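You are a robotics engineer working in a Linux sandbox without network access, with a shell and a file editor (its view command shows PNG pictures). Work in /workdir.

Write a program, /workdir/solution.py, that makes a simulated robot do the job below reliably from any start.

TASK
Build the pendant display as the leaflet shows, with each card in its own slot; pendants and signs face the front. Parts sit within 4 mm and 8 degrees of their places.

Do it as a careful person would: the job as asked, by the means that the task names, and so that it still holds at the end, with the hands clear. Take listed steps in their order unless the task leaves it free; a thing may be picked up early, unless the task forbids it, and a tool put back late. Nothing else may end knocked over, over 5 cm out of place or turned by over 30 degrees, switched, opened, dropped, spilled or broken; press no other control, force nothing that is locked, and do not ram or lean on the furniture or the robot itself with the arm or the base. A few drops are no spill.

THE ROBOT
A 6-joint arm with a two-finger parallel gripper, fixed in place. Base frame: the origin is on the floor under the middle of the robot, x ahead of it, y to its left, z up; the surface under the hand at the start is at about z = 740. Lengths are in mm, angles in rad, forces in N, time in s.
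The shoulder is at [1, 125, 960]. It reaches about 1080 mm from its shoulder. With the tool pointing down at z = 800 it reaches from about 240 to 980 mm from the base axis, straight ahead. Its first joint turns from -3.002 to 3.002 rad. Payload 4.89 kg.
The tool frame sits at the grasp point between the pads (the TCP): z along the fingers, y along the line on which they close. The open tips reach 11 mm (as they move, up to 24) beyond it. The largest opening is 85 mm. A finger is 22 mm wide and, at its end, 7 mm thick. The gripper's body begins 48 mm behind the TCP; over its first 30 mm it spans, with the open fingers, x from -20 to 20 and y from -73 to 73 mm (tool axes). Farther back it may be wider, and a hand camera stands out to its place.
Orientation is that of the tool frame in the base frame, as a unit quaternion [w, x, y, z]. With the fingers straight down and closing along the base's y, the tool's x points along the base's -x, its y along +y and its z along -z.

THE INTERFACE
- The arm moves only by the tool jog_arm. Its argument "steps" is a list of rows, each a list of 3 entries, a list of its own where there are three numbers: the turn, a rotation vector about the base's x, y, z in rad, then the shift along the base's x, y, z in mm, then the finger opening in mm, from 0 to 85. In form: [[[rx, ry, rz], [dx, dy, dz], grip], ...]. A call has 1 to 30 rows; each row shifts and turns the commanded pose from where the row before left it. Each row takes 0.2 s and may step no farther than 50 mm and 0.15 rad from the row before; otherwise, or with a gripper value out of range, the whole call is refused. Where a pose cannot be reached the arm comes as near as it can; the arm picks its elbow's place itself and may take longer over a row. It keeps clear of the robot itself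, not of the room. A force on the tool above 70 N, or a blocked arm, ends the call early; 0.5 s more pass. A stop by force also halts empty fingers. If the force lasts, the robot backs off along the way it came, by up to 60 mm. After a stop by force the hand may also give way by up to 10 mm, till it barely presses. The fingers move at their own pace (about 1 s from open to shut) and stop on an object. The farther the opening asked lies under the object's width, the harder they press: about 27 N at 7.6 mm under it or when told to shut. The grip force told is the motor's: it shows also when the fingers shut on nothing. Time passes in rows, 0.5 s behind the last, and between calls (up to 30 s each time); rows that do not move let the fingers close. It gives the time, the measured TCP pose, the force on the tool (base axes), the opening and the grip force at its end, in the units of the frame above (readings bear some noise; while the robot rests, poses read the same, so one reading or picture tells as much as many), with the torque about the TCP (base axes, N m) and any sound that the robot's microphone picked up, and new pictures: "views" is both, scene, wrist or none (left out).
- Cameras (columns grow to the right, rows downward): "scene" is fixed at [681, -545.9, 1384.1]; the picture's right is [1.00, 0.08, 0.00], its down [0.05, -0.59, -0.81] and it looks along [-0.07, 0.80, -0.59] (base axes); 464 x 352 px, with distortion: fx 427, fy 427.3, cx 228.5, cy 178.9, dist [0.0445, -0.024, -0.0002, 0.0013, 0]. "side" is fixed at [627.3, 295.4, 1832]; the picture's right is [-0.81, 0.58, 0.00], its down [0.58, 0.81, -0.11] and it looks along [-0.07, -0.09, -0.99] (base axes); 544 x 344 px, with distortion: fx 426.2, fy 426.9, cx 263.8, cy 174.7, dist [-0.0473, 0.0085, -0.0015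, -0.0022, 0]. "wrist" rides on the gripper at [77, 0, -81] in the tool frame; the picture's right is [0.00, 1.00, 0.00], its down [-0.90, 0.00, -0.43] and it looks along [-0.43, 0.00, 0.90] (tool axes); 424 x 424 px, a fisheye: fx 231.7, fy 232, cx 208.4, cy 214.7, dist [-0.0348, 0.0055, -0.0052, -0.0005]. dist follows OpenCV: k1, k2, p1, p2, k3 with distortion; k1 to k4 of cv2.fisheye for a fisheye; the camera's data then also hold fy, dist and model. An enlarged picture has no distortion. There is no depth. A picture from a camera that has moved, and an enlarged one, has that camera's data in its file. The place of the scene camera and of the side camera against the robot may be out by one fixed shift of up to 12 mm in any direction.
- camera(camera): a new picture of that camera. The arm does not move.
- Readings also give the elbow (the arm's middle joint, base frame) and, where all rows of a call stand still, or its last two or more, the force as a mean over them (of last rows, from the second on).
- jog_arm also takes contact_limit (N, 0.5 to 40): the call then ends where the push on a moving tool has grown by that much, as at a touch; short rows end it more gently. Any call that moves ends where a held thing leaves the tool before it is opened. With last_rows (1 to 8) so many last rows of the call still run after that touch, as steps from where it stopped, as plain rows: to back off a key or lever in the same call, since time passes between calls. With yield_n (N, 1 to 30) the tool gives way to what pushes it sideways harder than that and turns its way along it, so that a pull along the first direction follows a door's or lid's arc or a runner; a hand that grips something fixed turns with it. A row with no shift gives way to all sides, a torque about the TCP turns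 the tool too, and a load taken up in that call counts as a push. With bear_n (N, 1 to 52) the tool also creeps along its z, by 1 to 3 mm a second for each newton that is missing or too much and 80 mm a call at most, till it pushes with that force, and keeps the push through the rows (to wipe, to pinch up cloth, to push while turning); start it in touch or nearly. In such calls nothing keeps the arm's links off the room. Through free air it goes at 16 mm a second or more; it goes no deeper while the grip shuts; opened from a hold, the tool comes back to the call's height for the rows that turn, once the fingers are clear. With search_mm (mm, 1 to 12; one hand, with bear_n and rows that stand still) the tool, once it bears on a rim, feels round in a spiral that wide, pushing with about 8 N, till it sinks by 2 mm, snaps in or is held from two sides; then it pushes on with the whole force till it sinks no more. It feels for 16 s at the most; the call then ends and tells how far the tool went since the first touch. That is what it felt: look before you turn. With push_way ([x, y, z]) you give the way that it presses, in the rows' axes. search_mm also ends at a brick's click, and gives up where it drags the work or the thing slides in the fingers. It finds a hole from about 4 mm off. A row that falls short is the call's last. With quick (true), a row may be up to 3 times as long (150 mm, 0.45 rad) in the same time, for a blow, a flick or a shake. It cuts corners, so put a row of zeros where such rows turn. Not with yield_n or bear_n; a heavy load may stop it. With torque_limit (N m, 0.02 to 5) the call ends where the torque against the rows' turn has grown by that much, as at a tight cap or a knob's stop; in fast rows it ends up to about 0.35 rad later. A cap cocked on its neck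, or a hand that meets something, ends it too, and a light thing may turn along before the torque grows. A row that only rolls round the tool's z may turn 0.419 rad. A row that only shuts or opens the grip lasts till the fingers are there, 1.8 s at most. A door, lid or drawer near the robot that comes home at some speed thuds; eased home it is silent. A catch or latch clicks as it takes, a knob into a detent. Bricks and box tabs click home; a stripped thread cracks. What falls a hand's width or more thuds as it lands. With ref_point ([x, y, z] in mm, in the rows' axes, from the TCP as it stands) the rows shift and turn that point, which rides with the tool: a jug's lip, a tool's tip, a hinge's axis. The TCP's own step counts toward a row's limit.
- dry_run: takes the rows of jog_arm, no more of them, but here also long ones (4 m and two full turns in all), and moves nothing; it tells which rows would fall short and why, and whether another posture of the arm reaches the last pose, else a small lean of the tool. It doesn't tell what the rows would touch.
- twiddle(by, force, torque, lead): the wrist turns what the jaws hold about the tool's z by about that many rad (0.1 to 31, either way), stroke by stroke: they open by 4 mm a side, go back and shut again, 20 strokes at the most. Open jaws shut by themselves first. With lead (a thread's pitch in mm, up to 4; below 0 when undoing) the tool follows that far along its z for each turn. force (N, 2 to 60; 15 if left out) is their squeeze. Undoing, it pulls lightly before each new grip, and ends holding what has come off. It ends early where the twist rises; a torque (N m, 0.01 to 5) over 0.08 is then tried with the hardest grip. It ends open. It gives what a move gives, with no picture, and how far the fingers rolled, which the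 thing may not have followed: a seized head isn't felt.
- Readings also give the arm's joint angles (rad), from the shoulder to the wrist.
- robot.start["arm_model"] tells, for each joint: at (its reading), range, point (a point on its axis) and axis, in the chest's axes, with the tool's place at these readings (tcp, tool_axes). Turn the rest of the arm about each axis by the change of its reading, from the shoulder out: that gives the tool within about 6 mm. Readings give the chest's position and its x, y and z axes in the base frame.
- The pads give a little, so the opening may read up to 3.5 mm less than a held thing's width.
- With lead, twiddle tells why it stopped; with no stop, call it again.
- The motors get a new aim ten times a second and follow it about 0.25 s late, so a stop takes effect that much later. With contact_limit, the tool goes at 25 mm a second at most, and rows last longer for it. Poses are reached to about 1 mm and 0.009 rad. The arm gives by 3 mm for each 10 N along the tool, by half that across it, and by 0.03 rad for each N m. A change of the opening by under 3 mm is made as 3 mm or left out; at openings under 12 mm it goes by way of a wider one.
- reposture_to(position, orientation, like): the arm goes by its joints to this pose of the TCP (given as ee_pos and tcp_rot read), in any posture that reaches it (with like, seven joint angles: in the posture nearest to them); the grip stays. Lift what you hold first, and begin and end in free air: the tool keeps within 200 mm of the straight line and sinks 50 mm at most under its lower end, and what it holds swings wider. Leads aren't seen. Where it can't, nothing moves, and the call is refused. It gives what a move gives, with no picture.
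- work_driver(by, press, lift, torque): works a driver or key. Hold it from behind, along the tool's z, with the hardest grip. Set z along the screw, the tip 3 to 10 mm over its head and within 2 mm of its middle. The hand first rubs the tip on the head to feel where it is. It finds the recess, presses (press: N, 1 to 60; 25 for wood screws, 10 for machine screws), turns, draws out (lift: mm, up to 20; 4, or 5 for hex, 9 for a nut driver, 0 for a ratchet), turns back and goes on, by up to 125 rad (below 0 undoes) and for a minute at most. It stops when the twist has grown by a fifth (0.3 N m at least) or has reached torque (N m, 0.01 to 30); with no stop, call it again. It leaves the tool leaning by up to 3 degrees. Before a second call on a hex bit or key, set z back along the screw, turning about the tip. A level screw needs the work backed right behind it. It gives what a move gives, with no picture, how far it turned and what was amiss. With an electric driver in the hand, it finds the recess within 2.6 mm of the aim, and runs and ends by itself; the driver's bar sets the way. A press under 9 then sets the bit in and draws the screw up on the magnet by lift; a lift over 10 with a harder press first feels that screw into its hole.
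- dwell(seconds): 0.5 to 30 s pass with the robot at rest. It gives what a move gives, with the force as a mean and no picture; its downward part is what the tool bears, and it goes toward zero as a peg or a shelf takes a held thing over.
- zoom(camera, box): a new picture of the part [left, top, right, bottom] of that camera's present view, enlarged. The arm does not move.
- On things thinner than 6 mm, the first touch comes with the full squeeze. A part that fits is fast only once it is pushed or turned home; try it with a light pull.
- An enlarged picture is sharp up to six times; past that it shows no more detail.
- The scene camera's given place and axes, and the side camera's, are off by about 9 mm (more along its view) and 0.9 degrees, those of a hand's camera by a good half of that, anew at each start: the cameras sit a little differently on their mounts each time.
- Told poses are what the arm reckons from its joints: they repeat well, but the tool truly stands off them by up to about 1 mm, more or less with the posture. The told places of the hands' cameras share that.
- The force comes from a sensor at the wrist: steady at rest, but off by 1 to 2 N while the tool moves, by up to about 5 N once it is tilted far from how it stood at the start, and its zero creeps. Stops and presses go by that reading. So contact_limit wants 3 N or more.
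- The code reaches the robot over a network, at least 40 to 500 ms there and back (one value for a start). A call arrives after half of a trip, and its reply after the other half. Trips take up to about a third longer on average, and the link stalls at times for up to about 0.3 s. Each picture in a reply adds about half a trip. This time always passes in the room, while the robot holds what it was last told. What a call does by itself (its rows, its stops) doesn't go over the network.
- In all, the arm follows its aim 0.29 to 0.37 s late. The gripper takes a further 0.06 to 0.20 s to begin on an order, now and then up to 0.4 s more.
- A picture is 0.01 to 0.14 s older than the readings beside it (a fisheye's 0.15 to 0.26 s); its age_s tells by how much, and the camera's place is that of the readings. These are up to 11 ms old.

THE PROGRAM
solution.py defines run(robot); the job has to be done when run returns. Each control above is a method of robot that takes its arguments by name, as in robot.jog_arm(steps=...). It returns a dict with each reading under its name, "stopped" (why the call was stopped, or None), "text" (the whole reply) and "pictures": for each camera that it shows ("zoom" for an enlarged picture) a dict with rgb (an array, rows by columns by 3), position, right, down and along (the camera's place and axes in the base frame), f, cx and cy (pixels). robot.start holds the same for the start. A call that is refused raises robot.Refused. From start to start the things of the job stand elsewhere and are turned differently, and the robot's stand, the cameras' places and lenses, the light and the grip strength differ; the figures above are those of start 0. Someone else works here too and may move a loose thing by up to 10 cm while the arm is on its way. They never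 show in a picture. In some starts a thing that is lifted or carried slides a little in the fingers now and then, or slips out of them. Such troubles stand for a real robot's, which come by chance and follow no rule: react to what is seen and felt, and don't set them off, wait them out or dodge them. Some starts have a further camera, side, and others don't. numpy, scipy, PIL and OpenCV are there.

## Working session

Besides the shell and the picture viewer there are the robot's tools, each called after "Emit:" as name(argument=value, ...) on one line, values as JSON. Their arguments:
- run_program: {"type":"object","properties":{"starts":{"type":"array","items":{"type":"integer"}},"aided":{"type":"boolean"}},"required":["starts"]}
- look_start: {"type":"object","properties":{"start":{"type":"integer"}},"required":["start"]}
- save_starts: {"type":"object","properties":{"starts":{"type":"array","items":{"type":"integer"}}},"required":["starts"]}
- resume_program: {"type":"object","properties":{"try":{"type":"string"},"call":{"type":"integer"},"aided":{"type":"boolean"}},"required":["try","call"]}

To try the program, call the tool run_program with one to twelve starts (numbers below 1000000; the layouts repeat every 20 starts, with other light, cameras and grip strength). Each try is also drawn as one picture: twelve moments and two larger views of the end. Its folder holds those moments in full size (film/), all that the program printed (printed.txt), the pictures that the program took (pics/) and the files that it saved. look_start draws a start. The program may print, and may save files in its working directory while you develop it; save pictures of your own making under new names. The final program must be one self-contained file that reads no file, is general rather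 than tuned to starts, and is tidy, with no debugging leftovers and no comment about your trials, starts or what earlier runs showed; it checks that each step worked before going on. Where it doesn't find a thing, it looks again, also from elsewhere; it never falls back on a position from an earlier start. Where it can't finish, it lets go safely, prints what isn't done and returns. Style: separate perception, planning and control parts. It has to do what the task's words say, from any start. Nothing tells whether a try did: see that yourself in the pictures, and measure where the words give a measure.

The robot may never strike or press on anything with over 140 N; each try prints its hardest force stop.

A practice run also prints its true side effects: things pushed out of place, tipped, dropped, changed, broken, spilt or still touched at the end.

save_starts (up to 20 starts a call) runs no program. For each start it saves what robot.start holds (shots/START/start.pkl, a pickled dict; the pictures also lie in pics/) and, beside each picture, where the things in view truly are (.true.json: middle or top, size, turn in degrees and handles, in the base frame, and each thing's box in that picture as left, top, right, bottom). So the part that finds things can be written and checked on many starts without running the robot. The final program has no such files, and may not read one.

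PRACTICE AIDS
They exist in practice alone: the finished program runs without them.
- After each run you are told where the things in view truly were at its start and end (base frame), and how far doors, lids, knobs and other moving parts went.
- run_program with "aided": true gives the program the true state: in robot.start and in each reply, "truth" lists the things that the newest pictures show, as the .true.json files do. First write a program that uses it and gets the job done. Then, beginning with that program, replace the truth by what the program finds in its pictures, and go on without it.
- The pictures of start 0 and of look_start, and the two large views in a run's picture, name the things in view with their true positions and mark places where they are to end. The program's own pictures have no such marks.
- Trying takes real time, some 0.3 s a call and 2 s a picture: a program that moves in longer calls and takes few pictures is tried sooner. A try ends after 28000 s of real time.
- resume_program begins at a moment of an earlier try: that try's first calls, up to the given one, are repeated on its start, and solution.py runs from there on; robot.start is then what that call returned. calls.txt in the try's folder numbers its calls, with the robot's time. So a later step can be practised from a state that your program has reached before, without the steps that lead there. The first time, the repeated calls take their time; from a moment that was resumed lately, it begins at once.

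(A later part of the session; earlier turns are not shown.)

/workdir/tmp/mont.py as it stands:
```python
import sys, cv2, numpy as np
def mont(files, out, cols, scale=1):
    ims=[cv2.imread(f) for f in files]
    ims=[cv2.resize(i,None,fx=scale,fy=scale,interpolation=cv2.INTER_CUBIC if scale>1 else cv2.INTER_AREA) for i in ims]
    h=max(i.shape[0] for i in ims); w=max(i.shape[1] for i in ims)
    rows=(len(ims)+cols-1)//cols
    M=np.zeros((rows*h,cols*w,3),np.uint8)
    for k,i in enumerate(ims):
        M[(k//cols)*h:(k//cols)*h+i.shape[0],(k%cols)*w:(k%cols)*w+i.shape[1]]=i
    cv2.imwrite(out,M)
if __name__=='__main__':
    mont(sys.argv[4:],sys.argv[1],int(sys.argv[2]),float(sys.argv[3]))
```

View /workdir/tmp/a.png

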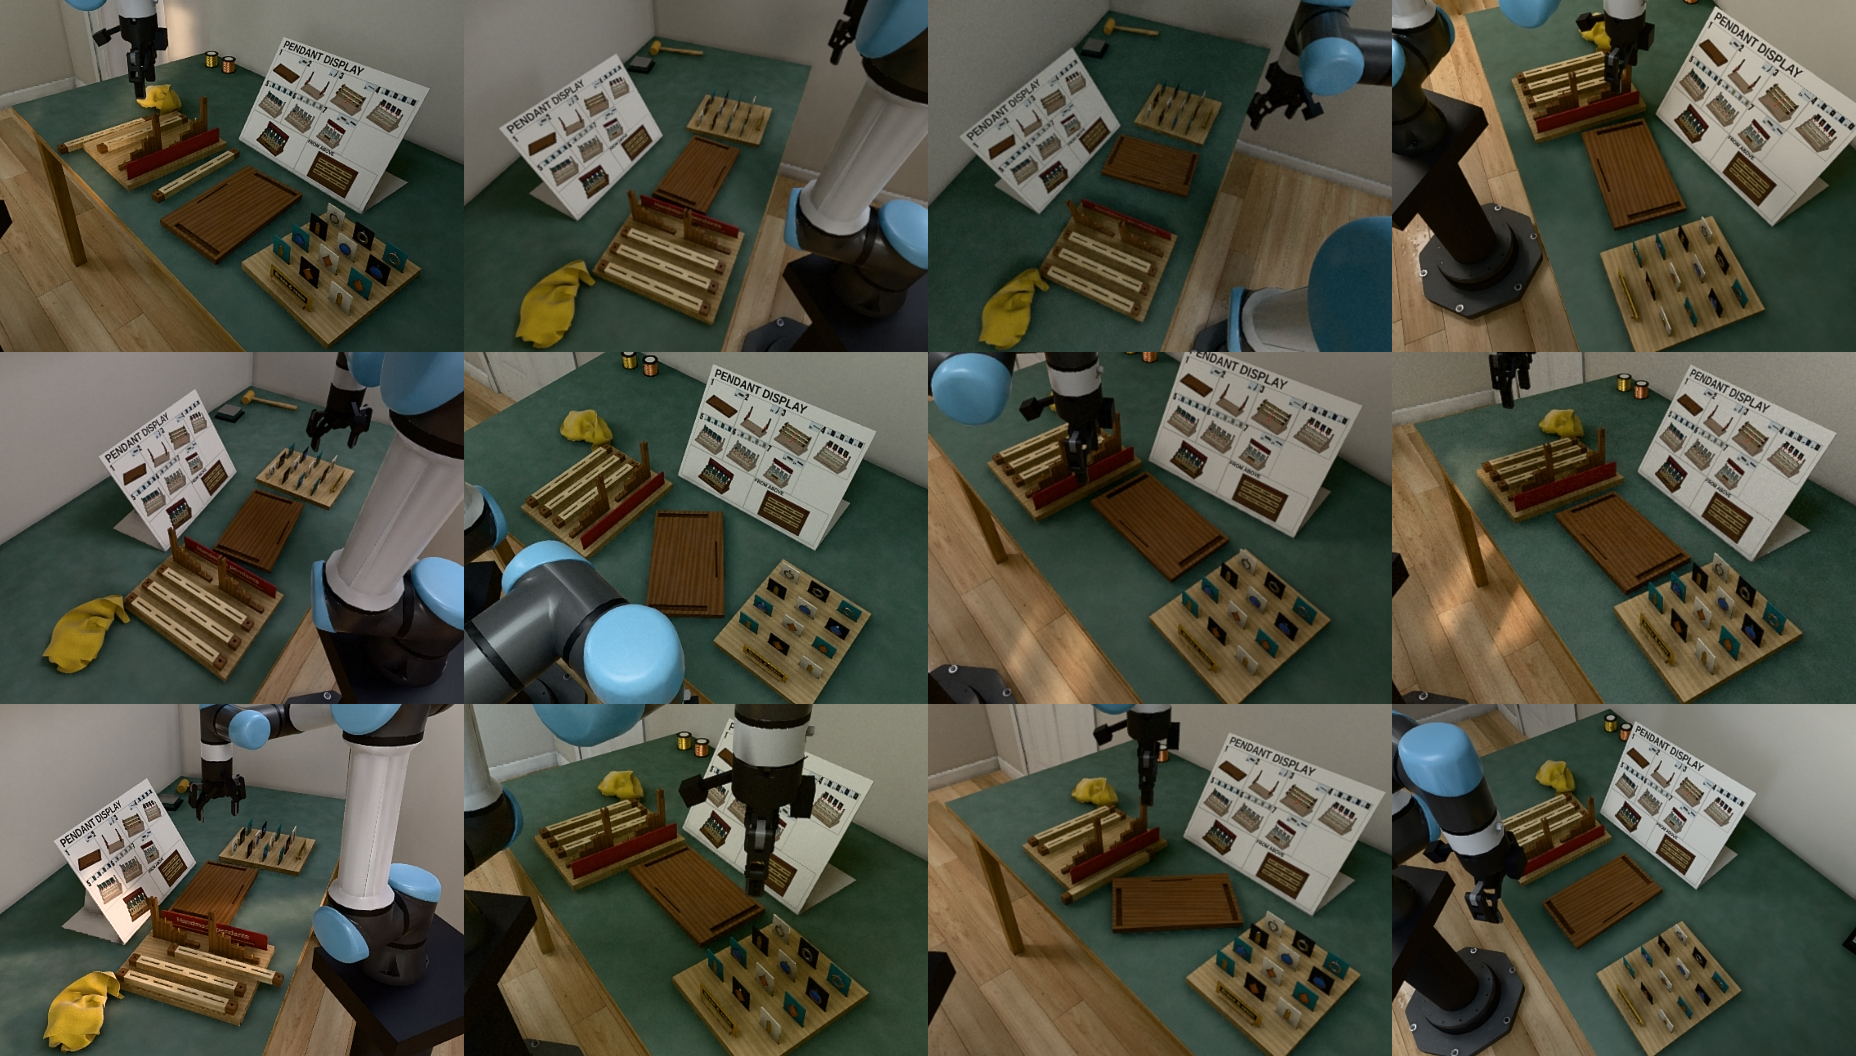

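View /workdir/tmp/c.png

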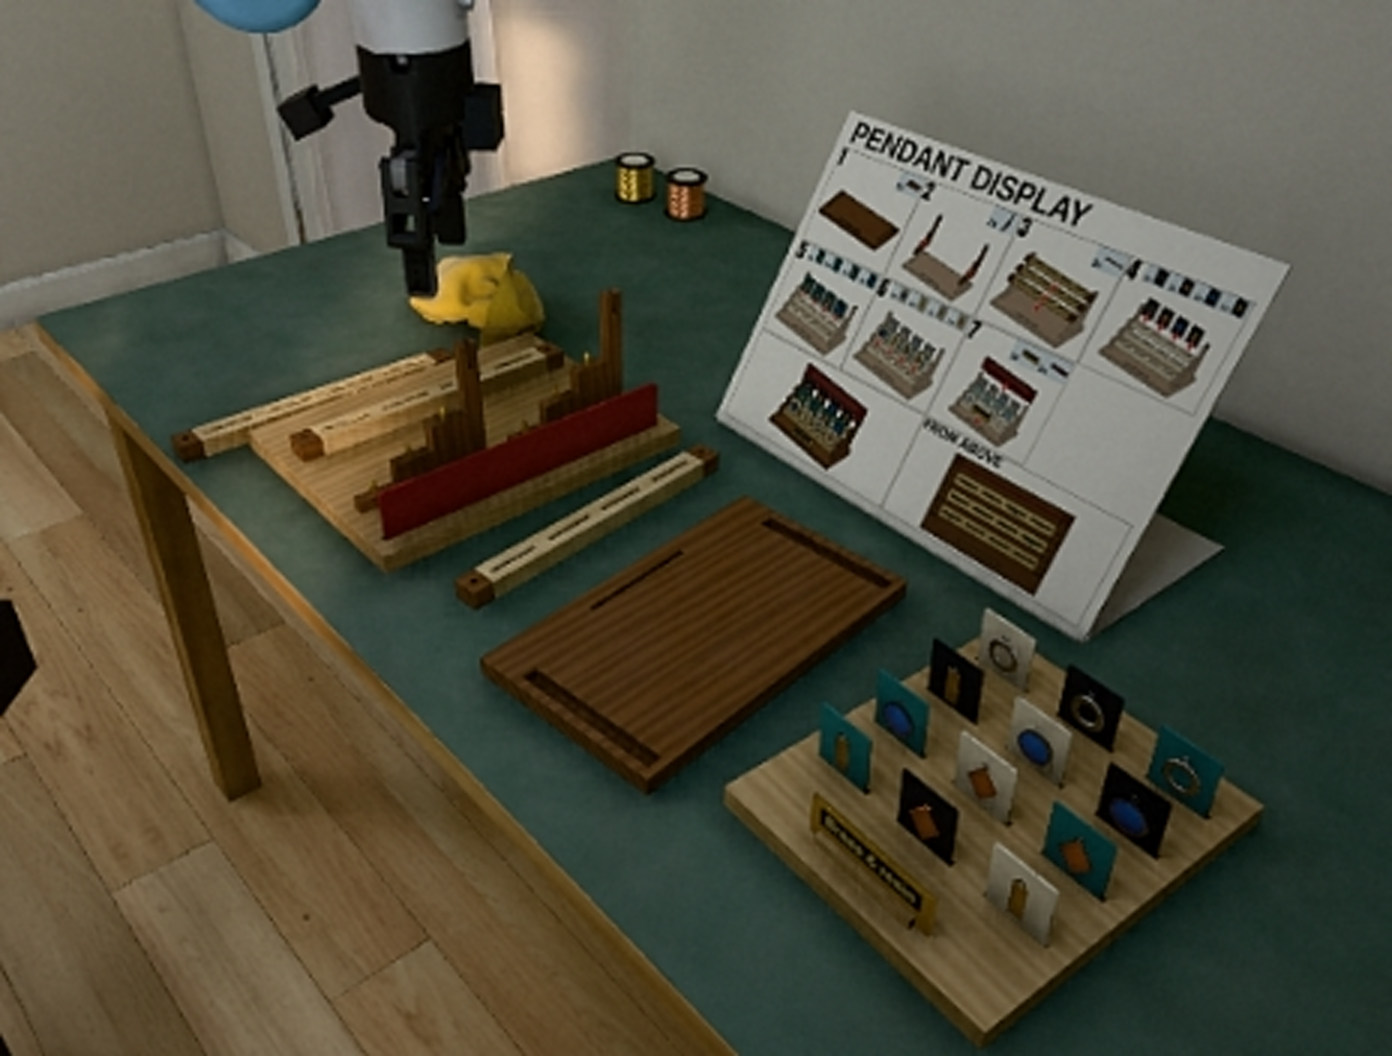

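View /workdir/tmp/b.png

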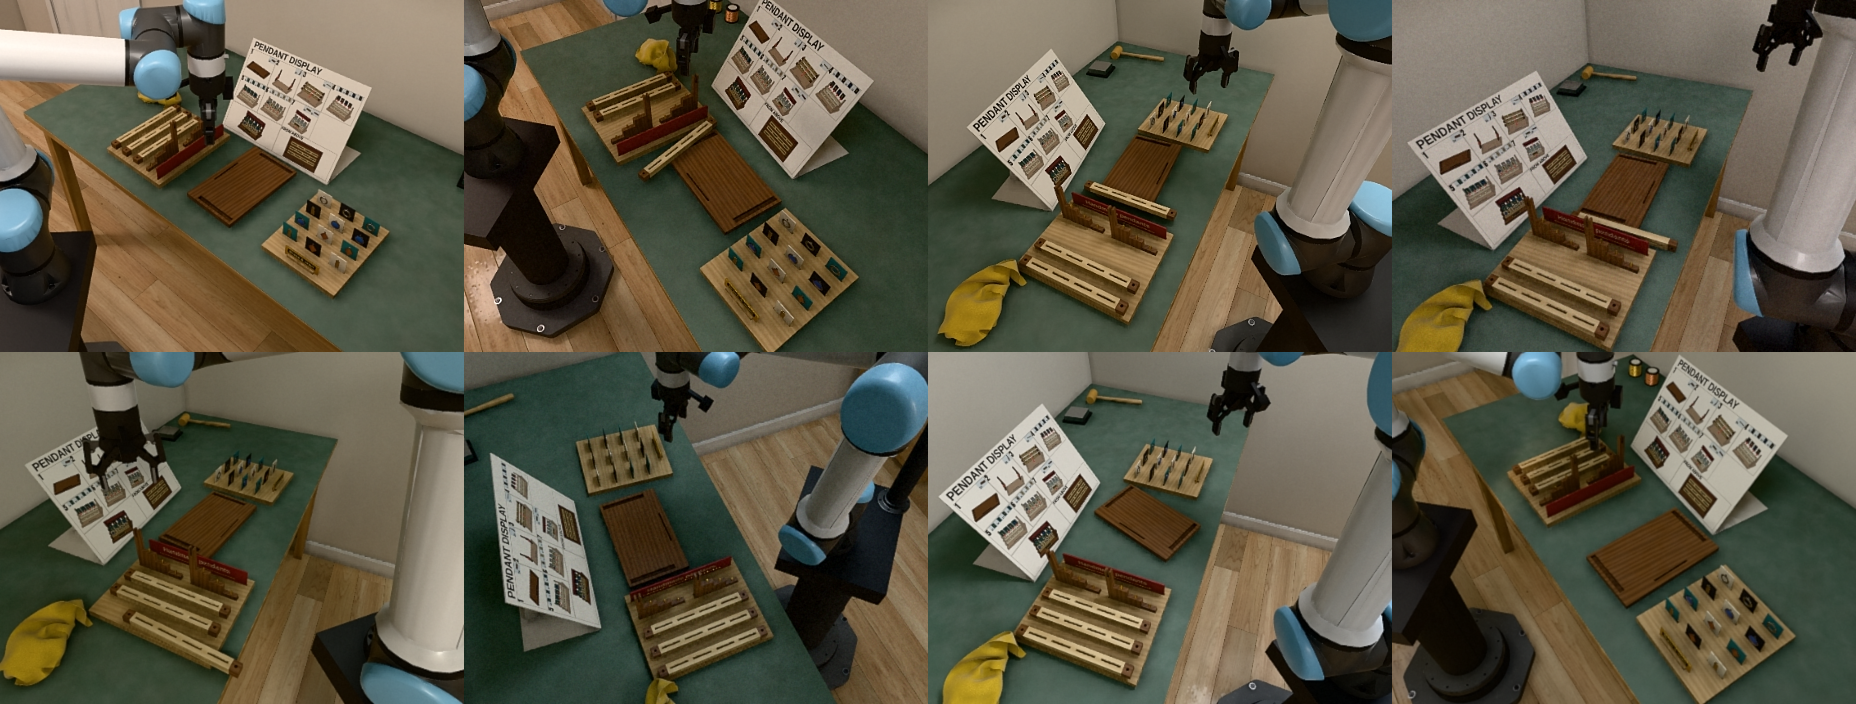

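```bash
cd /workdir; cat > tmp/lst.py <<'E'
import json,pickle,glob
for s in range(20):
    st=pickle.load(open(f'shots/{s}/start.pkl','rb'))
    T={}
    for f in glob.glob(f'shots/{s}/pics/*.true.json'):
        for t in json.load(open(f))['things']:
            T[(t['name'],tuple(t['centre']))]=t
    print('==',s,st['ee_pos'],st['tcp_rot'],st['joint angles'],[c for c in ('scene','side','wrist') if c in st['pictures']], st['arm_model']['point'][1], st['chest position'])
    for k in sorted(T):
        t=T[k]
        if 'card' in t['name'] and s>2: continue
        print('   ',t['name'],t['centre'],t['size'],t['yaw'],t['tilt'],t['foot_top_z'], {a:b for a,b in t.items() if a not in('name','centre','size','yaw','tilt','foot_top_z','box')} or '')
    print('   cards',sum('card' in k[0] for k in T))
E
python3 tmp/lst.py
```

```text
== 0 [437.3, 326.8, 985.9] [0.0, 0.0, 1.0, 0.0] [0.442, 0.051, 0.0, 1.93, 1.981, 1.571, 0.442] ['scene', 'side', 'wrist'] [1.0, 124.8, 0.0] [0.0, -0.1, 960.0]
    bar pendant card [747.0, 57.0, 775.0] [44.0, 4.0, 62.0] -47.0 3 [744.0, 806.0] 
    bar pendant card [844.0, -49.0, 775.0] [44.0, 4.0, 62.0] -47.0 3 [744.0, 806.0] 
    brass nameplate [761.0, -28.0, 773.0] [100.0, 3.0, 32.0] -47.0 0 [757.0, 789.0] 
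    diamond pendant card [834.0, 39.0, 775.0] [44.0, 4.0, 62.0] -47.0 3 [744.0, 806.0] 
    diamond pendant card [882.0, -14.0, 775.0] [44.0, 4.0, 62.0] -47.0 3 [744.0, 806.0] 
    display base [645.0, 206.0, 749.0] [290.0, 170.0, 18.0] -129.0 0 [740.0, 758.0] 
    header sign [482.0, 380.0, 773.0] [284.0, 4.0, 58.0] -135.0 0 [744.0, 802.0] 
    ring pendant card [861.0, 163.0, 775.0] [44.0, 4.0, 62.0] -47.0 3 [744.0, 806.0] 
    ring pendant card [959.0, 57.0, 775.0] [44.0, 4.0, 62.0] -47.0 3 [744.0, 806.0] 
    round pendant card [784.0, 92.0, 775.0] [44.0, 5.0, 62.0] -47.0 3 [744.0, 806.0] 
    round pendant card [871.0, 74.0, 775.0] [44.0, 5.0, 62.0] -47.0 3 [744.0, 806.0] 
    slotted rail [259.0, 501.0, 749.0] [280.0, 24.0, 18.0] 44.0 0 [740.0, 758.0] 
    slotted rail [373.0, 489.0, 767.0] [280.0, 24.0, 18.0] 45.0 0 [758.0, 776.0] 
    slotted rail [547.0, 334.0, 749.0] [280.0, 24.0, 18.0] -129.0 0 [740.0, 758.0] 
    stepped side [393.0, 362.0, 810.0] [12.0, 124.0, 132.0] -45.0 0 [744.0, 876.0] 
    stepped side [501.0, 470.0, 810.0] [12.0, 124.0, 132.0] -45.0 0 [744.0, 876.0] 
   cards 8
== 1 [477.7, -186.8, 1090.1] [0.0, 0.0, 1.0, -0.001] [-0.717, -0.12, 0.0, 1.82, 1.7, 1.573, -0.717] ['scene', 'side', 'wrist'] [150.7, 104.0, 0.0] [0.0, -0.1, 960.1]
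    bar pendant card [656.0, -28.0, 775.0] [44.0, 4.0, 62.0] -43.0 3 [744.0, 806.0] 
    bar pendant card [761.0, -126.0, 775.0] [44.0, 4.0, 62.0] -43.0 3 [744.0, 806.0] 
    brass nameplate [677.0, -111.0, 773.0] [100.0, 3.0, 32.0] -43.0 0 [757.0, 789.0] 
    diamond pendant card [745.0, -39.0, 775.0] [44.0, 4.0, 62.0] -43.0 3 [744.0, 806.0] 
    diamond pendant card [797.0, -88.0, 775.0] [44.0, 4.0, 62.0] -43.0 3 [744.0, 806.0] 
    display base [552.0, 183.0, 749.0] [290.0, 170.0, 18.0] -48.0 0 [740.0, 758.0] 
    header sign [388.0, 289.0, 773.0] [284.0, 4.0, 58.0] -135.0 0 [744.0, 802.0] 
    ring pendant card [763.0, 86.0, 775.0] [44.0, 4.0, 62.0] -43.0 3 [744.0, 806.0] 
    ring pendant card [868.0, -12.0, 775.0] [44.0, 4.0, 62.0] -43.0 3 [744.0, 806.0] 
    round pendant card [692.0, 10.0, 775.0] [44.0, 5.0, 62.0] -43.0 3 [744.0, 806.0] 
    round pendant card [780.0, -2.0, 775.0] [44.0, 5.0, 62.0] -43.0 3 [744.0, 806.0] 
    slotted rail [243.0, 436.0, 767.0] [280.0, 24.0, 18.0] 45.0 0 [758.0, 776.0] 
    slotted rail [280.0, 399.0, 767.0] [280.0, 24.0, 18.0] 45.0 0 [758.0, 776.0] 
    slotted rail [316.0, 362.0, 767.0] [280.0, 24.0, 18.0] 45.0 0 [758.0, 776.0] 
    stepped side [299.0, 271.0, 810.0] [12.0, 124.0, 132.0] -45.0 0 [744.0, 876.0] 
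    stepped side [407.0, 378.0, 810.0] [12.0, 124.0, 132.0] -45.0 0 [744.0, 876.0] 
   cards 8
== 2 [496.9, -105.8, 1058.6] [0.0, -0.002, 1.0, -0.001] [-0.539, -0.129, 0.0, 1.908, 1.778, 1.571, -0.543] ['scene', 'side', 'wrist'] [130.9, 118.4, 0.0] [0.1, 0.1, 960.1]
    bar pendant card [770.0, -48.0, 775.0] [44.0, 4.0, 62.0] -46.0 3 [744.0, 806.0] 
    bar pendant card [871.0, -151.0, 775.0] [44.0, 4.0, 62.0] -46.0 3 [744.0, 806.0] 
    brass nameplate [787.0, -132.0, 773.0] [100.0, 3.0, 32.0] -46.0 0 [757.0, 789.0] 
    diamond pendant card [858.0, -63.0, 775.0] [44.0, 4.0, 62.0] -46.0 3 [744.0, 806.0] 
    diamond pendant card [908.0, -115.0, 775.0] [44.0, 4.0, 62.0] -46.0 3 [744.0, 806.0] 
    display base [689.0, 127.0, 749.0] [290.0, 170.0, 18.0] -130.0 0 [740.0, 758.0] 
    header sign [518.0, 274.0, 773.0] [284.0, 4.0, 58.0] -135.0 0 [744.0, 802.0] 
    ring pendant card [882.0, 61.0, 775.0] [44.0, 4.0, 62.0] -46.0 3 [744.0, 806.0] 
    ring pendant card [983.0, -42.0, 775.0] [44.0, 4.0, 62.0] -46.0 3 [744.0, 806.0] 
    round pendant card [807.0, -12.0, 775.0] [44.0, 5.0, 62.0] -46.0 3 [744.0, 806.0] 
    round pendant card [895.0, -28.0, 775.0] [44.0, 5.0, 62.0] -46.0 3 [744.0, 806.0] 
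    slotted rail [372.0, 420.0, 767.0] [280.0, 24.0, 18.0] 45.0 0 [758.0, 776.0] 
    slotted rail [409.0, 383.0, 767.0] [280.0, 24.0, 18.0] 45.0 0 [758.0, 776.0] 
    slotted rail [445.0, 347.0, 767.0] [280.0, 24.0, 18.0] 45.0 0 [758.0, 776.0] 
    stepped side [429.0, 256.0, 810.0] [12.0, 124.0, 132.0] -45.0 0 [744.0, 876.0] 
    stepped side [536.0, 363.0, 810.0] [12.0, 124.0, 132.0] -45.0 0 [744.0, 876.0] 
   cards 8
== 3 [527.3, 190.4, 981.4] [0.0, 0.0, 1.0, 0.0] [0.119, 0.068, 0.0, 1.925, 1.993, 1.571, 0.117] ['scene', 'side', 'wrist'] [43.8, 137.0, 0.0] [0.1, -0.1, 959.9]
    brass nameplate [684.0, -174.0, 773.0] [100.0, 3.0, 32.0] -48.0 0 [757.0, 789.0] 
    display base [572.0, 125.0, 749.0] [290.0, 170.0, 18.0] -50.0 0 [740.0, 758.0] 
    header sign [412.0, 239.0, 773.0] [284.0, 4.0, 58.0] -135.0 0 [744.0, 802.0] 
    slotted rail [266.0, 385.0, 767.0] [280.0, 24.0, 18.0] 45.0 0 [758.0, 776.0] 
    slotted rail [303.0, 348.0, 767.0] [280.0, 24.0, 18.0] 45.0 0 [758.0, 776.0] 
    slotted rail [339.0, 311.0, 767.0] [280.0, 24.0, 18.0] 45.0 0 [758.0, 776.0] 
    stepped side [322.0, 221.0, 810.0] [12.0, 124.0, 132.0] -45.0 0 [744.0, 876.0] 
    stepped side [430.0, 328.0, 810.0] [12.0, 124.0, 132.0] -45.0 0 [744.0, 876.0] 
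   cards 8
== 4 [501.9, 14.7, 998.8] [0.0, 0.0, 1.0, 0.0] [-0.274, -0.103, 0.0, 2.046, 1.941, 1.571, -0.274] ['scene', 'side', 'wrist'] [97.4, 132.8, 0.0] [-0.0, 0.1, 960.0]
    brass nameplate [626.0, -101.0, 773.0] [100.0, 3.0, 32.0] -43.0 0 [757.0, 789.0] 
    display base [490.0, 184.0, 749.0] [290.0, 170.0, 18.0] -36.0 0 [740.0, 758.0] 
    header sign [341.0, 310.0, 773.0] [284.0, 4.0, 58.0] -135.0 0 [744.0, 802.0] 
    slotted rail [195.0, 455.0, 767.0] [280.0, 24.0, 18.0] 45.0 0 [758.0, 776.0] 
    slotted rail [232.0, 419.0, 767.0] [280.0, 24.0, 18.0] 45.0 0 [758.0, 776.0] 
    slotted rail [269.0, 382.0, 767.0] [280.0, 24.0, 18.0] 45.0 0 [758.0, 776.0] 
    stepped side [252.0, 291.0, 810.0] [12.0, 124.0, 132.0] -45.0 0 [744.0, 876.0] 
    stepped side [359.0, 399.0, 810.0] [12.0, 124.0, 132.0] -45.0 0 [744.0, 876.0] 
   cards 8
== 5 [514.0, -324.7, 1005.7] [0.0, 0.001, 1.0, 0.0] [-0.864, 0.171, 0.0, 1.74, 1.911, 1.571, -0.862] ['scene', 'side', 'wrist'] [164.9, 89.7, 0.0] [0.2, -0.0, 960.1]
    brass nameplate [717.0, -146.0, 773.0] [100.0, 3.0, 32.0] -45.0 0 [757.0, 789.0] 
    display base [589.0, 126.0, 749.0] [290.0, 170.0, 18.0] 83.0 0 [740.0, 758.0] 
    header sign [447.0, 274.0, 773.0] [284.0, 4.0, 58.0] -135.0 0 [744.0, 802.0] 
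    slotted rail [301.0, 420.0, 767.0] [280.0, 24.0, 18.0] 45.0 0 [758.0, 776.0] 
    slotted rail [338.0, 383.0, 767.0] [280.0, 24.0, 18.0] 45.0 0 [758.0, 776.0] 
    slotted rail [375.0, 347.0, 767.0] [280.0, 24.0, 18.0] 45.0 0 [758.0, 776.0] 
    stepped side [358.0, 256.0, 810.0] [12.0, 124.0, 132.0] -45.0 0 [744.0, 876.0] 
    stepped side [465.0, 363.0, 810.0] [12.0, 124.0, 132.0] -45.0 0 [744.0, 876.0] 
   cards 8
== 6 [510.7, 230.7, 989.5] [0.0, 0.0, 1.0, 0.0] [0.206, 0.065, 0.0, 1.906, 1.97, 1.571, 0.204] ['scene', 'side', 'wrist'] [31.9, 135.1, 0.0] [0.1, 0.1, 959.9]
    brass nameplate [730.0, 1.0, 773.0] [100.0, 3.0, 32.0] -45.0 0 [757.0, 789.0] 
    display base [629.0, 315.0, 749.0] [290.0, 170.0, 18.0] -44.0 0 [740.0, 758.0] 
    header sign [447.0, 416.0, 773.0] [284.0, 4.0, 58.0] -135.0 0 [744.0, 802.0] 
    slotted rail [301.0, 562.0, 767.0] [280.0, 24.0, 18.0] 45.0 0 [758.0, 776.0] 
    slotted rail [338.0, 525.0, 767.0] [280.0, 24.0, 18.0] 45.0 0 [758.0, 776.0] 
    slotted rail [375.0, 488.0, 767.0] [280.0, 24.0, 18.0] 45.0 0 [758.0, 776.0] 
    stepped side [358.0, 397.0, 810.0] [12.0, 124.0, 132.0] -45.0 0 [744.0, 876.0] 
    stepped side [465.0, 505.0, 810.0] [12.0, 124.0, 132.0] -45.0 0 [744.0, 876.0] 
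   cards 8
== 7 [342.6, 380.7, 1039.6] [-0.001, 0.0, 1.0, 0.0] [0.646, -0.056, 0.0, 1.89, 1.834, 1.571, 0.646] ['scene', 'side', 'wrist'] [-23.0, 110.3, 0.0] [0.0, -0.2, 960.1]
    brass nameplate [684.0, 47.0, 773.0] [100.0, 3.0, 32.0] -48.0 0 [757.0, 789.0] 
    display base [566.0, 321.0, 749.0] [290.0, 170.0, 18.0] -44.0 0 [740.0, 758.0] 
    header sign [412.0, 451.0, 773.0] [284.0, 4.0, 58.0] -135.0 0 [744.0, 802.0] 
    slotted rail [266.0, 597.0, 767.0] [280.0, 24.0, 18.0] 45.0 0 [758.0, 776.0] 
    slotted rail [303.0, 560.0, 767.0] [280.0, 24.0, 18.0] 45.0 0 [758.0, 776.0] 
    slotted rail [339.0, 523.0, 767.0] [280.0, 24.0, 18.0] 45.0 0 [758.0, 776.0] 
    stepped side [322.0, 433.0, 810.0] [12.0, 124.0, 132.0] -45.0 0 [744.0, 876.0] 
    stepped side [430.0, 540.0, 810.0] [12.0, 124.0, 132.0] -45.0 0 [744.0, 876.0] 
   cards 8
== 8 [515.5, 219.8, 999.2] [0.0, 0.0, 1.0, 0.0] [0.182, 0.054, 0.0, 1.89, 1.944, 1.571, 0.182] ['scene', 'side', 'wrist'] [35.1, 135.7, 0.0] [-0.1, 0.1, 959.9]
    brass nameplate [609.0, -107.0, 773.0] [100.0, 3.0, 32.0] -45.0 0 [757.0, 789.0] 
    display base [530.0, 224.0, 749.0] [290.0, 170.0, 18.0] -43.0 0 [740.0, 758.0] 
    header sign [341.0, 310.0, 773.0] [284.0, 4.0, 58.0] -135.0 0 [744.0, 802.0] 
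    slotted rail [195.0, 455.0, 767.0] [280.0, 24.0, 18.0] 45.0 0 [758.0, 776.0] 
    slotted rail [228.0, 328.0, 767.0] [280.0, 24.0, 18.0] -135.0 0 [758.0, 776.0] 
    slotted rail [232.0, 419.0, 767.0] [280.0, 24.0, 18.0] 45.0 0 [758.0, 776.0] 
    stepped side [252.0, 291.0, 810.0] [12.0, 124.0, 132.0] -45.0 0 [744.0, 876.0] 
    stepped side [359.0, 399.0, 810.0] [12.0, 124.0, 132.0] -45.0 0 [744.0, 876.0] 
   cards 8
== 9 [612.5, -30.0, 1055.3] [0.002, 0.001, 1.0, 0.0] [-0.298, 0.126, 0.0, 1.662, 1.791, 1.571, -0.297] ['scene', 'side', 'wrist'] [100.7, 131.9, 0.0] [-0.0, 0.0, 960.0]
    brass nameplate [573.0, -60.0, 773.0] [100.0, 3.0, 32.0] -47.0 0 [757.0, 789.0] 
    display base [479.0, 256.0, 749.0] [290.0, 170.0, 18.0] -45.0 0 [740.0, 758.0] 
    header sign [305.0, 345.0, 773.0] [284.0, 4.0, 58.0] -135.0 0 [744.0, 802.0] 
    slotted rail [160.0, 491.0, 767.0] [280.0, 24.0, 18.0] 45.0 0 [758.0, 776.0] 
    slotted rail [196.0, 454.0, 767.0] [280.0, 24.0, 18.0] 45.0 0 [758.0, 776.0] 
    slotted rail [233.0, 417.0, 767.0] [280.0, 24.0, 18.0] 45.0 0 [758.0, 776.0] 
    stepped side [216.0, 327.0, 810.0] [12.0, 124.0, 132.0] -45.0 0 [744.0, 876.0] 
    stepped side [324.0, 434.0, 810.0] [12.0, 124.0, 132.0] -45.0 0 [744.0, 876.0] 
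   cards 8
== 10 [537.5, 349.5, 1045.7] [0.0, 0.0, 1.0, 0.001] [0.403, 0.223, 0.0, 1.571, 1.794, 1.569, 0.403] ['scene', 'side', 'wrist'] [5.9, 127.0, 0.0] [-0.2, -0.0, 960.0]
    brass nameplate [717.0, 66.0, 773.0] [100.0, 3.0, 32.0] -45.0 0 [757.0, 789.0] 
    display base [596.0, 350.0, 749.0] [290.0, 170.0, 18.0] -172.0 0 [740.0, 758.0] 
    header sign [447.0, 486.0, 773.0] [284.0, 4.0, 58.0] -135.0 0 [744.0, 802.0] 
    slotted rail [301.0, 632.0, 767.0] [280.0, 24.0, 18.0] 45.0 0 [758.0, 776.0] 
    slotted rail [338.0, 595.0, 767.0] [280.0, 24.0, 18.0] 45.0 0 [758.0, 776.0] 
    slotted rail [435.0, 433.0, 752.0] [280.0, 24.0, 18.0] -135.0 90 [740.0, 764.0] 
    stepped side [358.0, 468.0, 810.0] [12.0, 124.0, 132.0] -45.0 0 [744.0, 876.0] 
    stepped side [465.0, 576.0, 810.0] [12.0, 124.0, 132.0] -45.0 0 [744.0, 876.0] 
   cards 8
== 11 [475.3, -77.4, 1070.5] [0.0, -0.001, 1.0, -0.001] [-0.506, -0.204, 0.0, 1.939, 1.735, 1.573, -0.508] ['scene', 'side', 'wrist'] [126.9, 120.7, 0.0] [-0.0, 0.1, 960.0]
    brass nameplate [710.0, -138.0, 773.0] [100.0, 3.0, 32.0] -47.0 0 [757.0, 789.0] 
    display base [591.0, 150.0, 749.0] [290.0, 170.0, 18.0] 48.0 0 [740.0, 758.0] 
    header sign [450.0, 276.0, 773.0] [284.0, 4.0, 58.0] -135.0 0 [744.0, 802.0] 
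    slotted rail [305.0, 422.0, 767.0] [280.0, 24.0, 18.0] 45.0 0 [758.0, 776.0] 
    slotted rail [342.0, 385.0, 767.0] [280.0, 24.0, 18.0] 45.0 0 [758.0, 776.0] 
    slotted rail [378.0, 349.0, 767.0] [280.0, 24.0, 18.0] 45.0 0 [758.0, 776.0] 
    stepped side [361.0, 258.0, 810.0] [12.0, 124.0, 132.0] -45.0 0 [744.0, 876.0] 
    stepped side [469.0, 365.0, 810.0] [12.0, 124.0, 132.0] -45.0 0 [744.0, 876.0] 
   cards 8
== 12 [466.1, 186.7, 1073.3] [0.001, 0.0, 1.0, 0.0] [0.126, -0.143, 0.0, 1.881, 1.74, 1.571, 0.126] ['scene', 'side', 'wrist'] [42.6, 136.9, 0.0] [0.1, 0.0, 960.0]
    brass nameplate [683.0, 32.0, 773.0] [100.0, 3.0, 32.0] -45.0 0 [757.0, 789.0] 
    display base [561.0, 327.0, 749.0] [290.0, 170.0, 18.0] -137.0 0 [740.0, 758.0] 
    header sign [412.0, 451.0, 773.0] [284.0, 4.0, 58.0] -135.0 0 [744.0, 802.0] 
    slotted rail [266.0, 597.0, 767.0] [280.0, 24.0, 18.0] 45.0 0 [758.0, 776.0] 
    slotted rail [303.0, 560.0, 767.0] [280.0, 24.0, 18.0] 45.0 0 [758.0, 776.0] 
    slotted rail [339.0, 523.0, 767.0] [280.0, 24.0, 18.0] 45.0 0 [758.0, 776.0] 
    stepped side [322.0, 433.0, 810.0] [12.0, 124.0, 132.0] -45.0 0 [744.0, 876.0] 
    stepped side [430.0, 540.0, 810.0] [12.0, 124.0, 132.0] -45.0 0 [744.0, 876.0] 
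   cards 8
== 13 [508.8, 234.8, 996.4] [0.0, 0.0, 1.0, 0.0] [0.215, 0.058, 0.0, 1.894, 1.953, 1.571, 0.213] ['scene', 'side', 'wrist'] [30.7, 134.9, 0.0] [-0.0, 0.1, 960.0]
    brass nameplate [723.0, -218.0, 773.0] [100.0, 3.0, 32.0] -40.0 0 [757.0, 789.0] 
    display base [622.0, 99.0, 749.0] [290.0, 170.0, 18.0] -45.0 0 [740.0, 758.0] 
    header sign [447.0, 204.0, 773.0] [284.0, 4.0, 58.0] -135.0 0 [744.0, 802.0] 
    slotted rail [301.0, 349.0, 767.0] [280.0, 24.0, 18.0] 45.0 0 [758.0, 776.0] 
    slotted rail [338.0, 313.0, 767.0] [280.0, 24.0, 18.0] 45.0 0 [758.0, 776.0] 
    slotted rail [501.0, 160.0, 767.0] [280.0, 24.0, 18.0] -121.0 0 [758.0, 776.0] 
    stepped side [358.0, 185.0, 810.0] [12.0, 124.0, 132.0] -45.0 0 [744.0, 876.0] 
    stepped side [465.0, 293.0, 810.0] [12.0, 124.0, 132.0] -45.0 0 [744.0, 876.0] 
   cards 8
== 14 [552.6, 90.0, 996.3] [-0.001, 0.0, 1.0, 0.0] [-0.091, 0.045, 0.0, 1.908, 1.951, 1.571, -0.091] ['scene', 'side', 'wrist'] [72.4, 137.4, 0.0] [0.2, -0.1, 960.0]
    brass nameplate [646.0, -4.0, 773.0] [100.0, 3.0, 32.0] -45.0 0 [757.0, 789.0] 
    display base [547.0, 292.0, 749.0] [290.0, 170.0, 18.0] -41.0 0 [740.0, 758.0] 
    header sign [376.0, 416.0, 773.0] [284.0, 4.0, 58.0] -135.0 0 [744.0, 802.0] 
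    slotted rail [230.0, 562.0, 767.0] [280.0, 24.0, 18.0] 45.0 0 [758.0, 776.0] 
    slotted rail [267.0, 525.0, 767.0] [280.0, 24.0, 18.0] 45.0 0 [758.0, 776.0] 
    slotted rail [426.0, 370.0, 767.0] [280.0, 24.0, 18.0] 46.0 0 [758.0, 776.0] 
    stepped side [287.0, 397.0, 810.0] [12.0, 124.0, 132.0] -45.0 0 [744.0, 876.0] 
    stepped side [395.0, 505.0, 810.0] [12.0, 124.0, 132.0] -45.0 0 [744.0, 876.0] 
   cards 8
== 15 [579.4, -199.1, 1073.9] [0.0, 0.0, 1.0, 0.0] [-0.609, 0.126, 0.0, 1.613, 1.738, 1.571, -0.609] ['scene', 'side', 'wrist'] [139.0, 113.2, 0.0] [0.0, -0.1, 959.8]
    brass nameplate [752.0, -110.0, 773.0] [100.0, 3.0, 32.0] -45.0 0 [757.0, 789.0] 
    display base [631.0, 169.0, 749.0] [290.0, 170.0, 18.0] -42.0 0 [740.0, 758.0] 
    header sign [485.0, 310.0, 773.0] [284.0, 4.0, 58.0] -135.0 0 [744.0, 802.0] 
    slotted rail [338.0, 455.0, 767.0] [280.0, 24.0, 18.0] 45.0 0 [758.0, 776.0] 
    slotted rail [375.0, 418.0, 767.0] [280.0, 24.0, 18.0] 45.0 0 [758.0, 776.0] 
    slotted rail [482.0, 237.0, 752.0] [280.0, 24.0, 18.0] 48.0 90 [740.0, 764.0] 
    stepped side [396.0, 291.0, 810.0] [12.0, 124.0, 132.0] -45.0 0 [744.0, 876.0] 
    stepped side [503.0, 399.0, 810.0] [12.0, 124.0, 132.0] -45.0 0 [744.0, 876.0] 
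   cards 8
== 16 [472.6, 414.1, 1034.3] [-0.001, 0.0, 1.0, -0.001] [0.557, 0.215, 0.0, 1.611, 1.824, 1.571, 0.555] ['scene', 'side', 'wrist'] [-12.8, 117.2, 0.0] [-0.0, 0.0, 959.9]
    brass nameplate [752.0, -98.0, 773.0] [100.0, 3.0, 32.0] -48.0 0 [757.0, 789.0] 
    display base [639.0, 193.0, 749.0] [290.0, 170.0, 18.0] -52.0 0 [740.0, 758.0] 
    header sign [462.0, 293.0, 773.0] [284.0, 4.0, 58.0] -136.0 0 [744.0, 802.0] 
    slotted rail [262.0, 390.0, 767.0] [280.0, 24.0, 18.0] 42.0 0 [758.0, 776.0] 
    slotted rail [355.0, 403.0, 767.0] [280.0, 24.0, 18.0] 44.0 0 [758.0, 776.0] 
    slotted rail [391.0, 366.0, 767.0] [280.0, 24.0, 18.0] 44.0 0 [758.0, 776.0] 
    stepped side [373.0, 275.0, 810.0] [12.0, 124.0, 132.0] -46.0 0 [744.0, 876.0] 
    stepped side [482.0, 381.0, 810.0] [12.0, 124.0, 132.0] -46.0 0 [744.0, 876.0] 
   cards 8
== 17 [510.4, -10.0, 1017.9] [0.0, 0.0, 1.0, 0.0] [-0.325, -0.099, 0.0, 1.99, 1.89, 1.571, -0.323] ['scene', 'side', 'wrist'] [103.9, 130.8, 0.0] [-0.0, 0.0, 960.0]
    brass nameplate [638.0, -133.0, 773.0] [100.0, 3.0, 32.0] -50.0 0 [757.0, 789.0] 
    display base [540.0, 178.0, 749.0] [290.0, 170.0, 18.0] -45.0 0 [740.0, 758.0] 
    header sign [376.0, 274.0, 773.0] [284.0, 4.0, 58.0] -135.0 0 [744.0, 802.0] 
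    slotted rail [230.0, 420.0, 767.0] [280.0, 24.0, 18.0] 45.0 0 [758.0, 776.0] 
    slotted rail [267.0, 383.0, 767.0] [280.0, 24.0, 18.0] 45.0 0 [758.0, 776.0] 
    slotted rail [304.0, 347.0, 767.0] [280.0, 24.0, 18.0] 45.0 0 [758.0, 776.0] 
    stepped side [287.0, 256.0, 810.0] [12.0, 124.0, 132.0] -45.0 0 [744.0, 876.0] 
    stepped side [395.0, 363.0, 810.0] [12.0, 124.0, 132.0] -45.0 0 [744.0, 876.0] 
   cards 8
== 18 [611.4, -15.8, 1033.8] [0.001, 0.0, 1.0, 0.0] [-0.274, 0.134, 0.0, 1.709, 1.845, 1.571, -0.274] ['scene', 'side', 'wrist'] [97.3, 132.9, 0.0] [-0.1, 0.2, 960.0]
    brass nameplate [755.0, -41.0, 773.0] [100.0, 3.0, 32.0] -45.0 0 [757.0, 789.0] 
    display base [646.0, 212.0, 749.0] [290.0, 170.0, 18.0] -155.0 0 [740.0, 758.0] 
    header sign [485.0, 381.0, 773.0] [284.0, 4.0, 58.0] -135.0 0 [744.0, 802.0] 
    slotted rail [339.0, 527.0, 767.0] [280.0, 24.0, 18.0] 45.0 0 [758.0, 776.0] 
    slotted rail [376.0, 490.0, 767.0] [280.0, 24.0, 18.0] 45.0 0 [758.0, 776.0] 
    slotted rail [412.0, 454.0, 767.0] [280.0, 24.0, 18.0] 45.0 0 [758.0, 776.0] 
    stepped side [395.0, 363.0, 810.0] [12.0, 124.0, 132.0] -45.0 0 [744.0, 876.0] 
    stepped side [503.0, 470.0, 810.0] [12.0, 124.0, 132.0] -45.0 0 [744.0, 876.0] 
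   cards 8
== 19 [475.3, 256.6, 985.9] [0.001, 0.001, 1.0, 0.0] [0.276, 0.023, 0.0, 1.96, 1.984, 1.571, 0.278] ['scene', 'side', 'wrist'] [22.4, 132.8, 0.0] [0.1, 0.1, 960.0]
    brass nameplate [713.0, -140.0, 773.0] [100.0, 3.0, 32.0] -47.0 0 [757.0, 789.0] 
    display base [638.0, 112.0, 749.0] [290.0, 170.0, 18.0] 46.0 0 [740.0, 758.0] 
    header sign [447.0, 274.0, 773.0] [284.0, 4.0, 58.0] -135.0 0 [744.0, 802.0] 
    slotted rail [301.0, 420.0, 767.0] [280.0, 24.0, 18.0] 45.0 0 [758.0, 776.0] 
    slotted rail [338.0, 383.0, 767.0] [280.0, 24.0, 18.0] 45.0 0 [758.0, 776.0] 
    slotted rail [375.0, 347.0, 767.0] [280.0, 24.0, 18.0] 45.0 0 [758.0, 776.0] 
    stepped side [358.0, 256.0, 810.0] [12.0, 124.0, 132.0] -45.0 0 [744.0, 876.0] 
    stepped side [465.0, 363.0, 810.0] [12.0, 124.0, 132.0] -45.0 0 [744.0, 876.0] 
   cards 8
```

```bash
cd /workdir; cat > solution.py <<'E'
import numpy as np
def run(robot):
    print(robot.start.keys())
    for t in robot.start.get('truth',[]): print(t)
    for box in ([235,30,435,215],[255,35,345,125],[310,55,400,145],[345,75,435,165],[245,70,335,160],[270,110,370,210],[238,200,430,352],[50,85,230,200],[150,145,310,270]):
        r=robot.zoom(camera='scene',box=box)
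        p=r['pictures']['zoom']
        print({k:(v if k!='rgb' else v.shape) for k,v in p.items()})
    print(r['text'])
    r=robot.zoom(camera='side',box=[110,260,260,344])
    print(r['text'])
    r=robot.zoom(camera='wrist',box=[130,100,330,300])
    print(r['text'])
    p=r['pictures']['zoom']
    print({k:(v if k!='rgb' else v.shape) for k,v in p.items()})
E
```

```text
(no output)
```

Emit:
run_program(starts=[0], aided=true)

```text
start 0: the program ran to its end; ended at 8 s after 11 calls; force stops 0; side effects: none; picture: runs/002_start0/film.png
truly, at the start (base frame, mm): display base middle [645.0, 206.0, 749.0], turned -129.0 degrees; stepped side middle [393.0, 362.0, 810.0], turned -45.0 degrees; stepped side middle [501.0, 470.0, 810.0], turned -45.0 degrees; slotted rail middle [259.0, 501.0, 749.0], turned 44.0 degrees; slotted rail middle [373.0, 489.0, 767.0], turned 45.0 degrees; slotted rail middle [547.0, 334.0, 749.0], turned -129.0 degrees; header sign middle [482.0, 380.0, 773.0], turned -135.0 degrees; brass nameplate middle [761.0, -28.0, 773.0], turned -47.0 degrees; round pendant card middle [871.0, 74.0, 775.0], turned -47.0 degrees; bar pendant card middle [844.0, -49.0, 775.0], turned -47.0 degrees; ring pendant card middle [861.0, 163.0, 775.0], turned -47.0 degrees; diamond pendant card middle [834.0, 39.0, 775.0], turned -47.0 degrees; bar pendant card middle [747.0, 57.0, 775.0], turned -47.0 degrees; ring pendant card middle [959.0, 57.0, 775.0], turned -47.0 degrees; diamond pendant card middle [882.0, -14.0, 775.0], turned -47.0 degrees; round pendant card middle [784.0, 92.0, 775.0], turned -47.0 degrees
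truly, at the end (base frame, mm): display base middle [645.0, 206.0, 749.0], turned -129.0 degrees; stepped side middle [393.0, 362.0, 810.0], turned -45.0 degrees; stepped side middle [501.0, 470.0, 810.0], turned -45.0 degrees; slotted rail middle [259.0, 501.0, 749.0], turned 44.0 degrees; slotted rail middle [373.0, 489.0, 767.0], turned 45.0 degrees; slotted rail middle [547.0, 334.0, 749.0], turned -129.0 degrees; header sign middle [482.0, 380.0, 773.0], turned -135.0 degrees; brass nameplate middle [761.0, -28.0, 773.0], turned -47.0 degrees; round pendant card middle [871.0, 74.0, 775.0], turned -47.0 degrees; bar pendant card middle [844.0, -49.0, 775.0], turned -47.0 degrees; ring pendant card middle [861.0, 163.0, 775.0], turned -47.0 degrees; diamond pendant card middle [834.0, 39.0, 775.0], turned -47.0 degrees; bar pendant card middle [747.0, 57.0, 775.0], turned -47.0 degrees; ring pendant card middle [959.0, 57.0, 775.0], turned -47.0 degrees; diamond pendant card middle [882.0, -14.0, 775.0], turned -47.0 degrees; round pendant card middle [784.0, 92.0, 775.0], turned -47.0 degrees
2.2, 'cx': 29.1, 'cy': 284.8, 'age_s': 0.093, 'rgb': (354, 464, 3)}
{'position': array([ 681. , -545.9, 1384.1]), 'right': array([0.9965, 0.083 , 0.    ]), 'down': array([ 0.0492, -0.5907, -0.8054]), 'along': array([-0.0669,  0.8026, -0.5928]), 'f': 1691.5, 'cx': -49.9, 'cy': 566.8, 'age_s': 0.116, 'rgb': (354, 464, 3)}
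{'position': array([ 681. , -545.9, 1384.1]), 'right': array([0.9965, 0.083 , 0.    ]), 'down': array([ 0.0492, -0.5907, -0.8054]), 'along': array([-0.0669,  0.8026, -0.5928]), 'f': 1690.0, 'cx': -265.0, 'cy': 487.2, 'age_s': 0.122, 'rgb': (354, 464, 3)}
{'position': array([ 681. , -545.9, 1384.1]), 'right': array([0.9965, 0.083 , 0.    ]), 'down': array([ 0.0492, -0.5907, -0.8054]), 'along': array([-0.0669,  0.8026, -0.5928]), 'f': 1691.5, 'cx': -401.9, 'cy': 408.6, 'age_s': 0.078, 'rgb': (354, 464, 3)}
{'position': array([ 681. , -545.9, 1384.1]), 'right': array([0.9965, 0.083 , 0.    ]), 'down': array([ 0.0492, -0.5907, -0.8054]), 'along': array([-0.0669,  0.8026, -0.5928]), 'f': 1688.4, 'cx': -10.2, 'cy': 428.8, 'age_s': 0.064, 'rgb': (354, 464, 3)}
{'position': array([ 681. , -545.9, 1384.1]), 'right': array([0.9965, 0.083 , 0.    ]), 'down': array([ 0.0492, -0.5907, -0.8054]), 'along': array([-0.0669,  0.8026, -0.5928]), 'f': 1517.3, 'cx': -91.5, 'cy': 244.0, 'age_s': 0.09, 'rgb': (354, 464, 3)}
{'position': array([ 681. , -545.9, 1384.1]), 'right': array([0.9965, 0.083 , 0.    ]), 'down': array([ 0.0492, -0.5907, -0.8054]), 'along': array([-0.0669,  0.8026, -0.5928]), 'f': 1002.3, 'cx': -13.1, 'cy': -49.1, 'age_s': 0.106, 'rgb': (354, 464, 3)}
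{'position': array([ 681. , -545.9, 1384.1]), 'right': array([0.9965, 0.083 , 0.    ]), 'down': array([ 0.0492, -0.5907, -0.8054]), 'along': array([-0.0669,  0.8026, -0.5928]), 'f': 1106.7, 'cx': 460.1, 'cy': 271.1, 'age_s': 0.093, 'rgb': (354, 464, 3)}
{'position': array([ 681. , -545.9, 1384.1]), 'right': array([0.9965, 0.083 , 0.    ]), 'down': array([ 0.0492, -0.5907, -0.8054]), 'along': array([-0.0669,  0.8026, -0.5928]), 'f': 1213.1, 'cx': 227.7, 'cy': 96.2, 'age_s': 0.079, 'rgb': (354, 464, 3)}
2.84 times; it has an f, cx and cy of its own
3.58 times; it has an f, cx and cy of its own
1.73 times; it has an f, cx and cy of its own
{'position': array([ 359.3,  326.4, 1067.9]), 'right': array([-0.0014,  1.    ,  0.0011]), 'down': array([9.034e-01, 8.000e-04, 4.289e-01]), 'along': array([ 0.4289,  0.0016, -0.9034]), 'f': 401.7, 'cx': 158.5, 'cy': 248.5, 'age_s': 0.192, 'rgb': (424, 424, 3)}
```

```bash
cd /workdir; ls -R runs/002_start0; cat runs/002_start0/calls.txt; head -c 1500 runs/002_start0/printed.txt; python3 tmp/mont.py tmp/a.png 2 2 runs/002_start0/pics/00[2-6]_zoom.png
```

```text
runs/002_start0:
calls.txt
film
film.png
pics
printed.txt
solution.py

runs/002_start0/film:
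00_0s.png
01_0s.png
02_0s.png
03_6s.png
04_6s.png
05_6s.png
06_6s.png
07_6s.png
08_6s.png
09_8s.png
10_8s.png
11_8s.png

runs/002_start0/pics:
000_scene.json
000_scene.png
000_side.json
000_side.png
000_wrist.json
000_wrist.png
001_zoom.json
001_zoom.png
002_zoom.json
002_zoom.png
003_zoom.json
003_zoom.png
004_zoom.json
004_zoom.png
005_zoom.json
005_zoom.png
006_zoom.json
006_zoom.png
007_zoom.json
007_zoom.png
008_zoom.json
008_zoom.png
010_zoom.json
010_zoom.png
011_zoom.json
011_zoom.png
012_zoom.json
012_zoom.png
1 0.3 s zoom
2 1.0 s zoom
3 1.7 s zoom
4 2.6 s zoom
5 3.3 s zoom
6 4.1 s zoom
7 4.8 s zoom
8 5.6 s zoom
9 6.3 s zoom
10 7.1 s zoom
11 7.9 s zoom
dict_keys(['stopped', 'text', 'time', 'ee_pos', 'tcp_rot', 'force', 'torque', 'opening', 'gripper_force', 'joint angles', 'elbow', 'chest position', 'chest axes', 'truth', 'pictures', 'arm_model'])
{'name': 'display base', 'centre': [645.0, 206.0, 749.0], 'size': [290.0, 170.0, 18.0], 'yaw': -129.0, 'tilt': 0, 'foot_top_z': [740.0, 758.0]}
{'name': 'stepped side', 'centre': [393.0, 362.0, 810.0], 'size': [12.0, 124.0, 132.0], 'yaw': -45.0, 'tilt': 0, 'foot_top_z': [744.0, 876.0]}
{'name': 'stepped side', 'centre': [501.0, 470.0, 810.0], 'size': [12.0, 124.0, 132.0], 'yaw': -45.0, 'tilt': 0, 'foot_top_z': [744.0, 876.0]}
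{'name': 'slotted rail', 'centre': [259.0, 501.0, 749.0], 'size': [280.0, 24.0, 18.0], 'yaw': 44.0, 'tilt': 0, 'foot_top_z': [740.0, 758.0]}
{'name': 'slotted rail', 'centre': [373.0, 489.0, 767.0], 'size': [280.0, 24.0, 18.0], 'yaw': 45.0, 'tilt': 0, 'foot_top_z': [758.0, 776.0]}
{'name': 'slotted rail', 'centre': [547.0, 334.0, 749.0], 'size': [280.0, 24.0, 18.0], 'yaw': -129.0, 'tilt': 0, 'foot_top_z': [740.0, 758.0]}
{'name': 'header sign', 'centre': [482.0, 380.0, 773.0], 'size': [284.0, 4.0, 58.0], 'yaw': -135.0, 'tilt': 0, 'foot_top_z': [744.0, 802.0]}
{'name': 'brass nameplate', 'centre': [761.0, -28.0, 773.0], 'size': [100.0, 3.0, 32.0], 'yaw': -47.0, 'tilt': 0, 'foot_top_z': [757.0, 789.0]}
{'name': 'round pendant card', 'centre': [871.0, 74.0, 775.0], 'size': [44.0, 5.0, 62.0], 'yaw': -47.0, 'tilt': 3, 'foot_top_z': [744.0, 806.0]}
{'name': 'bar pen
```

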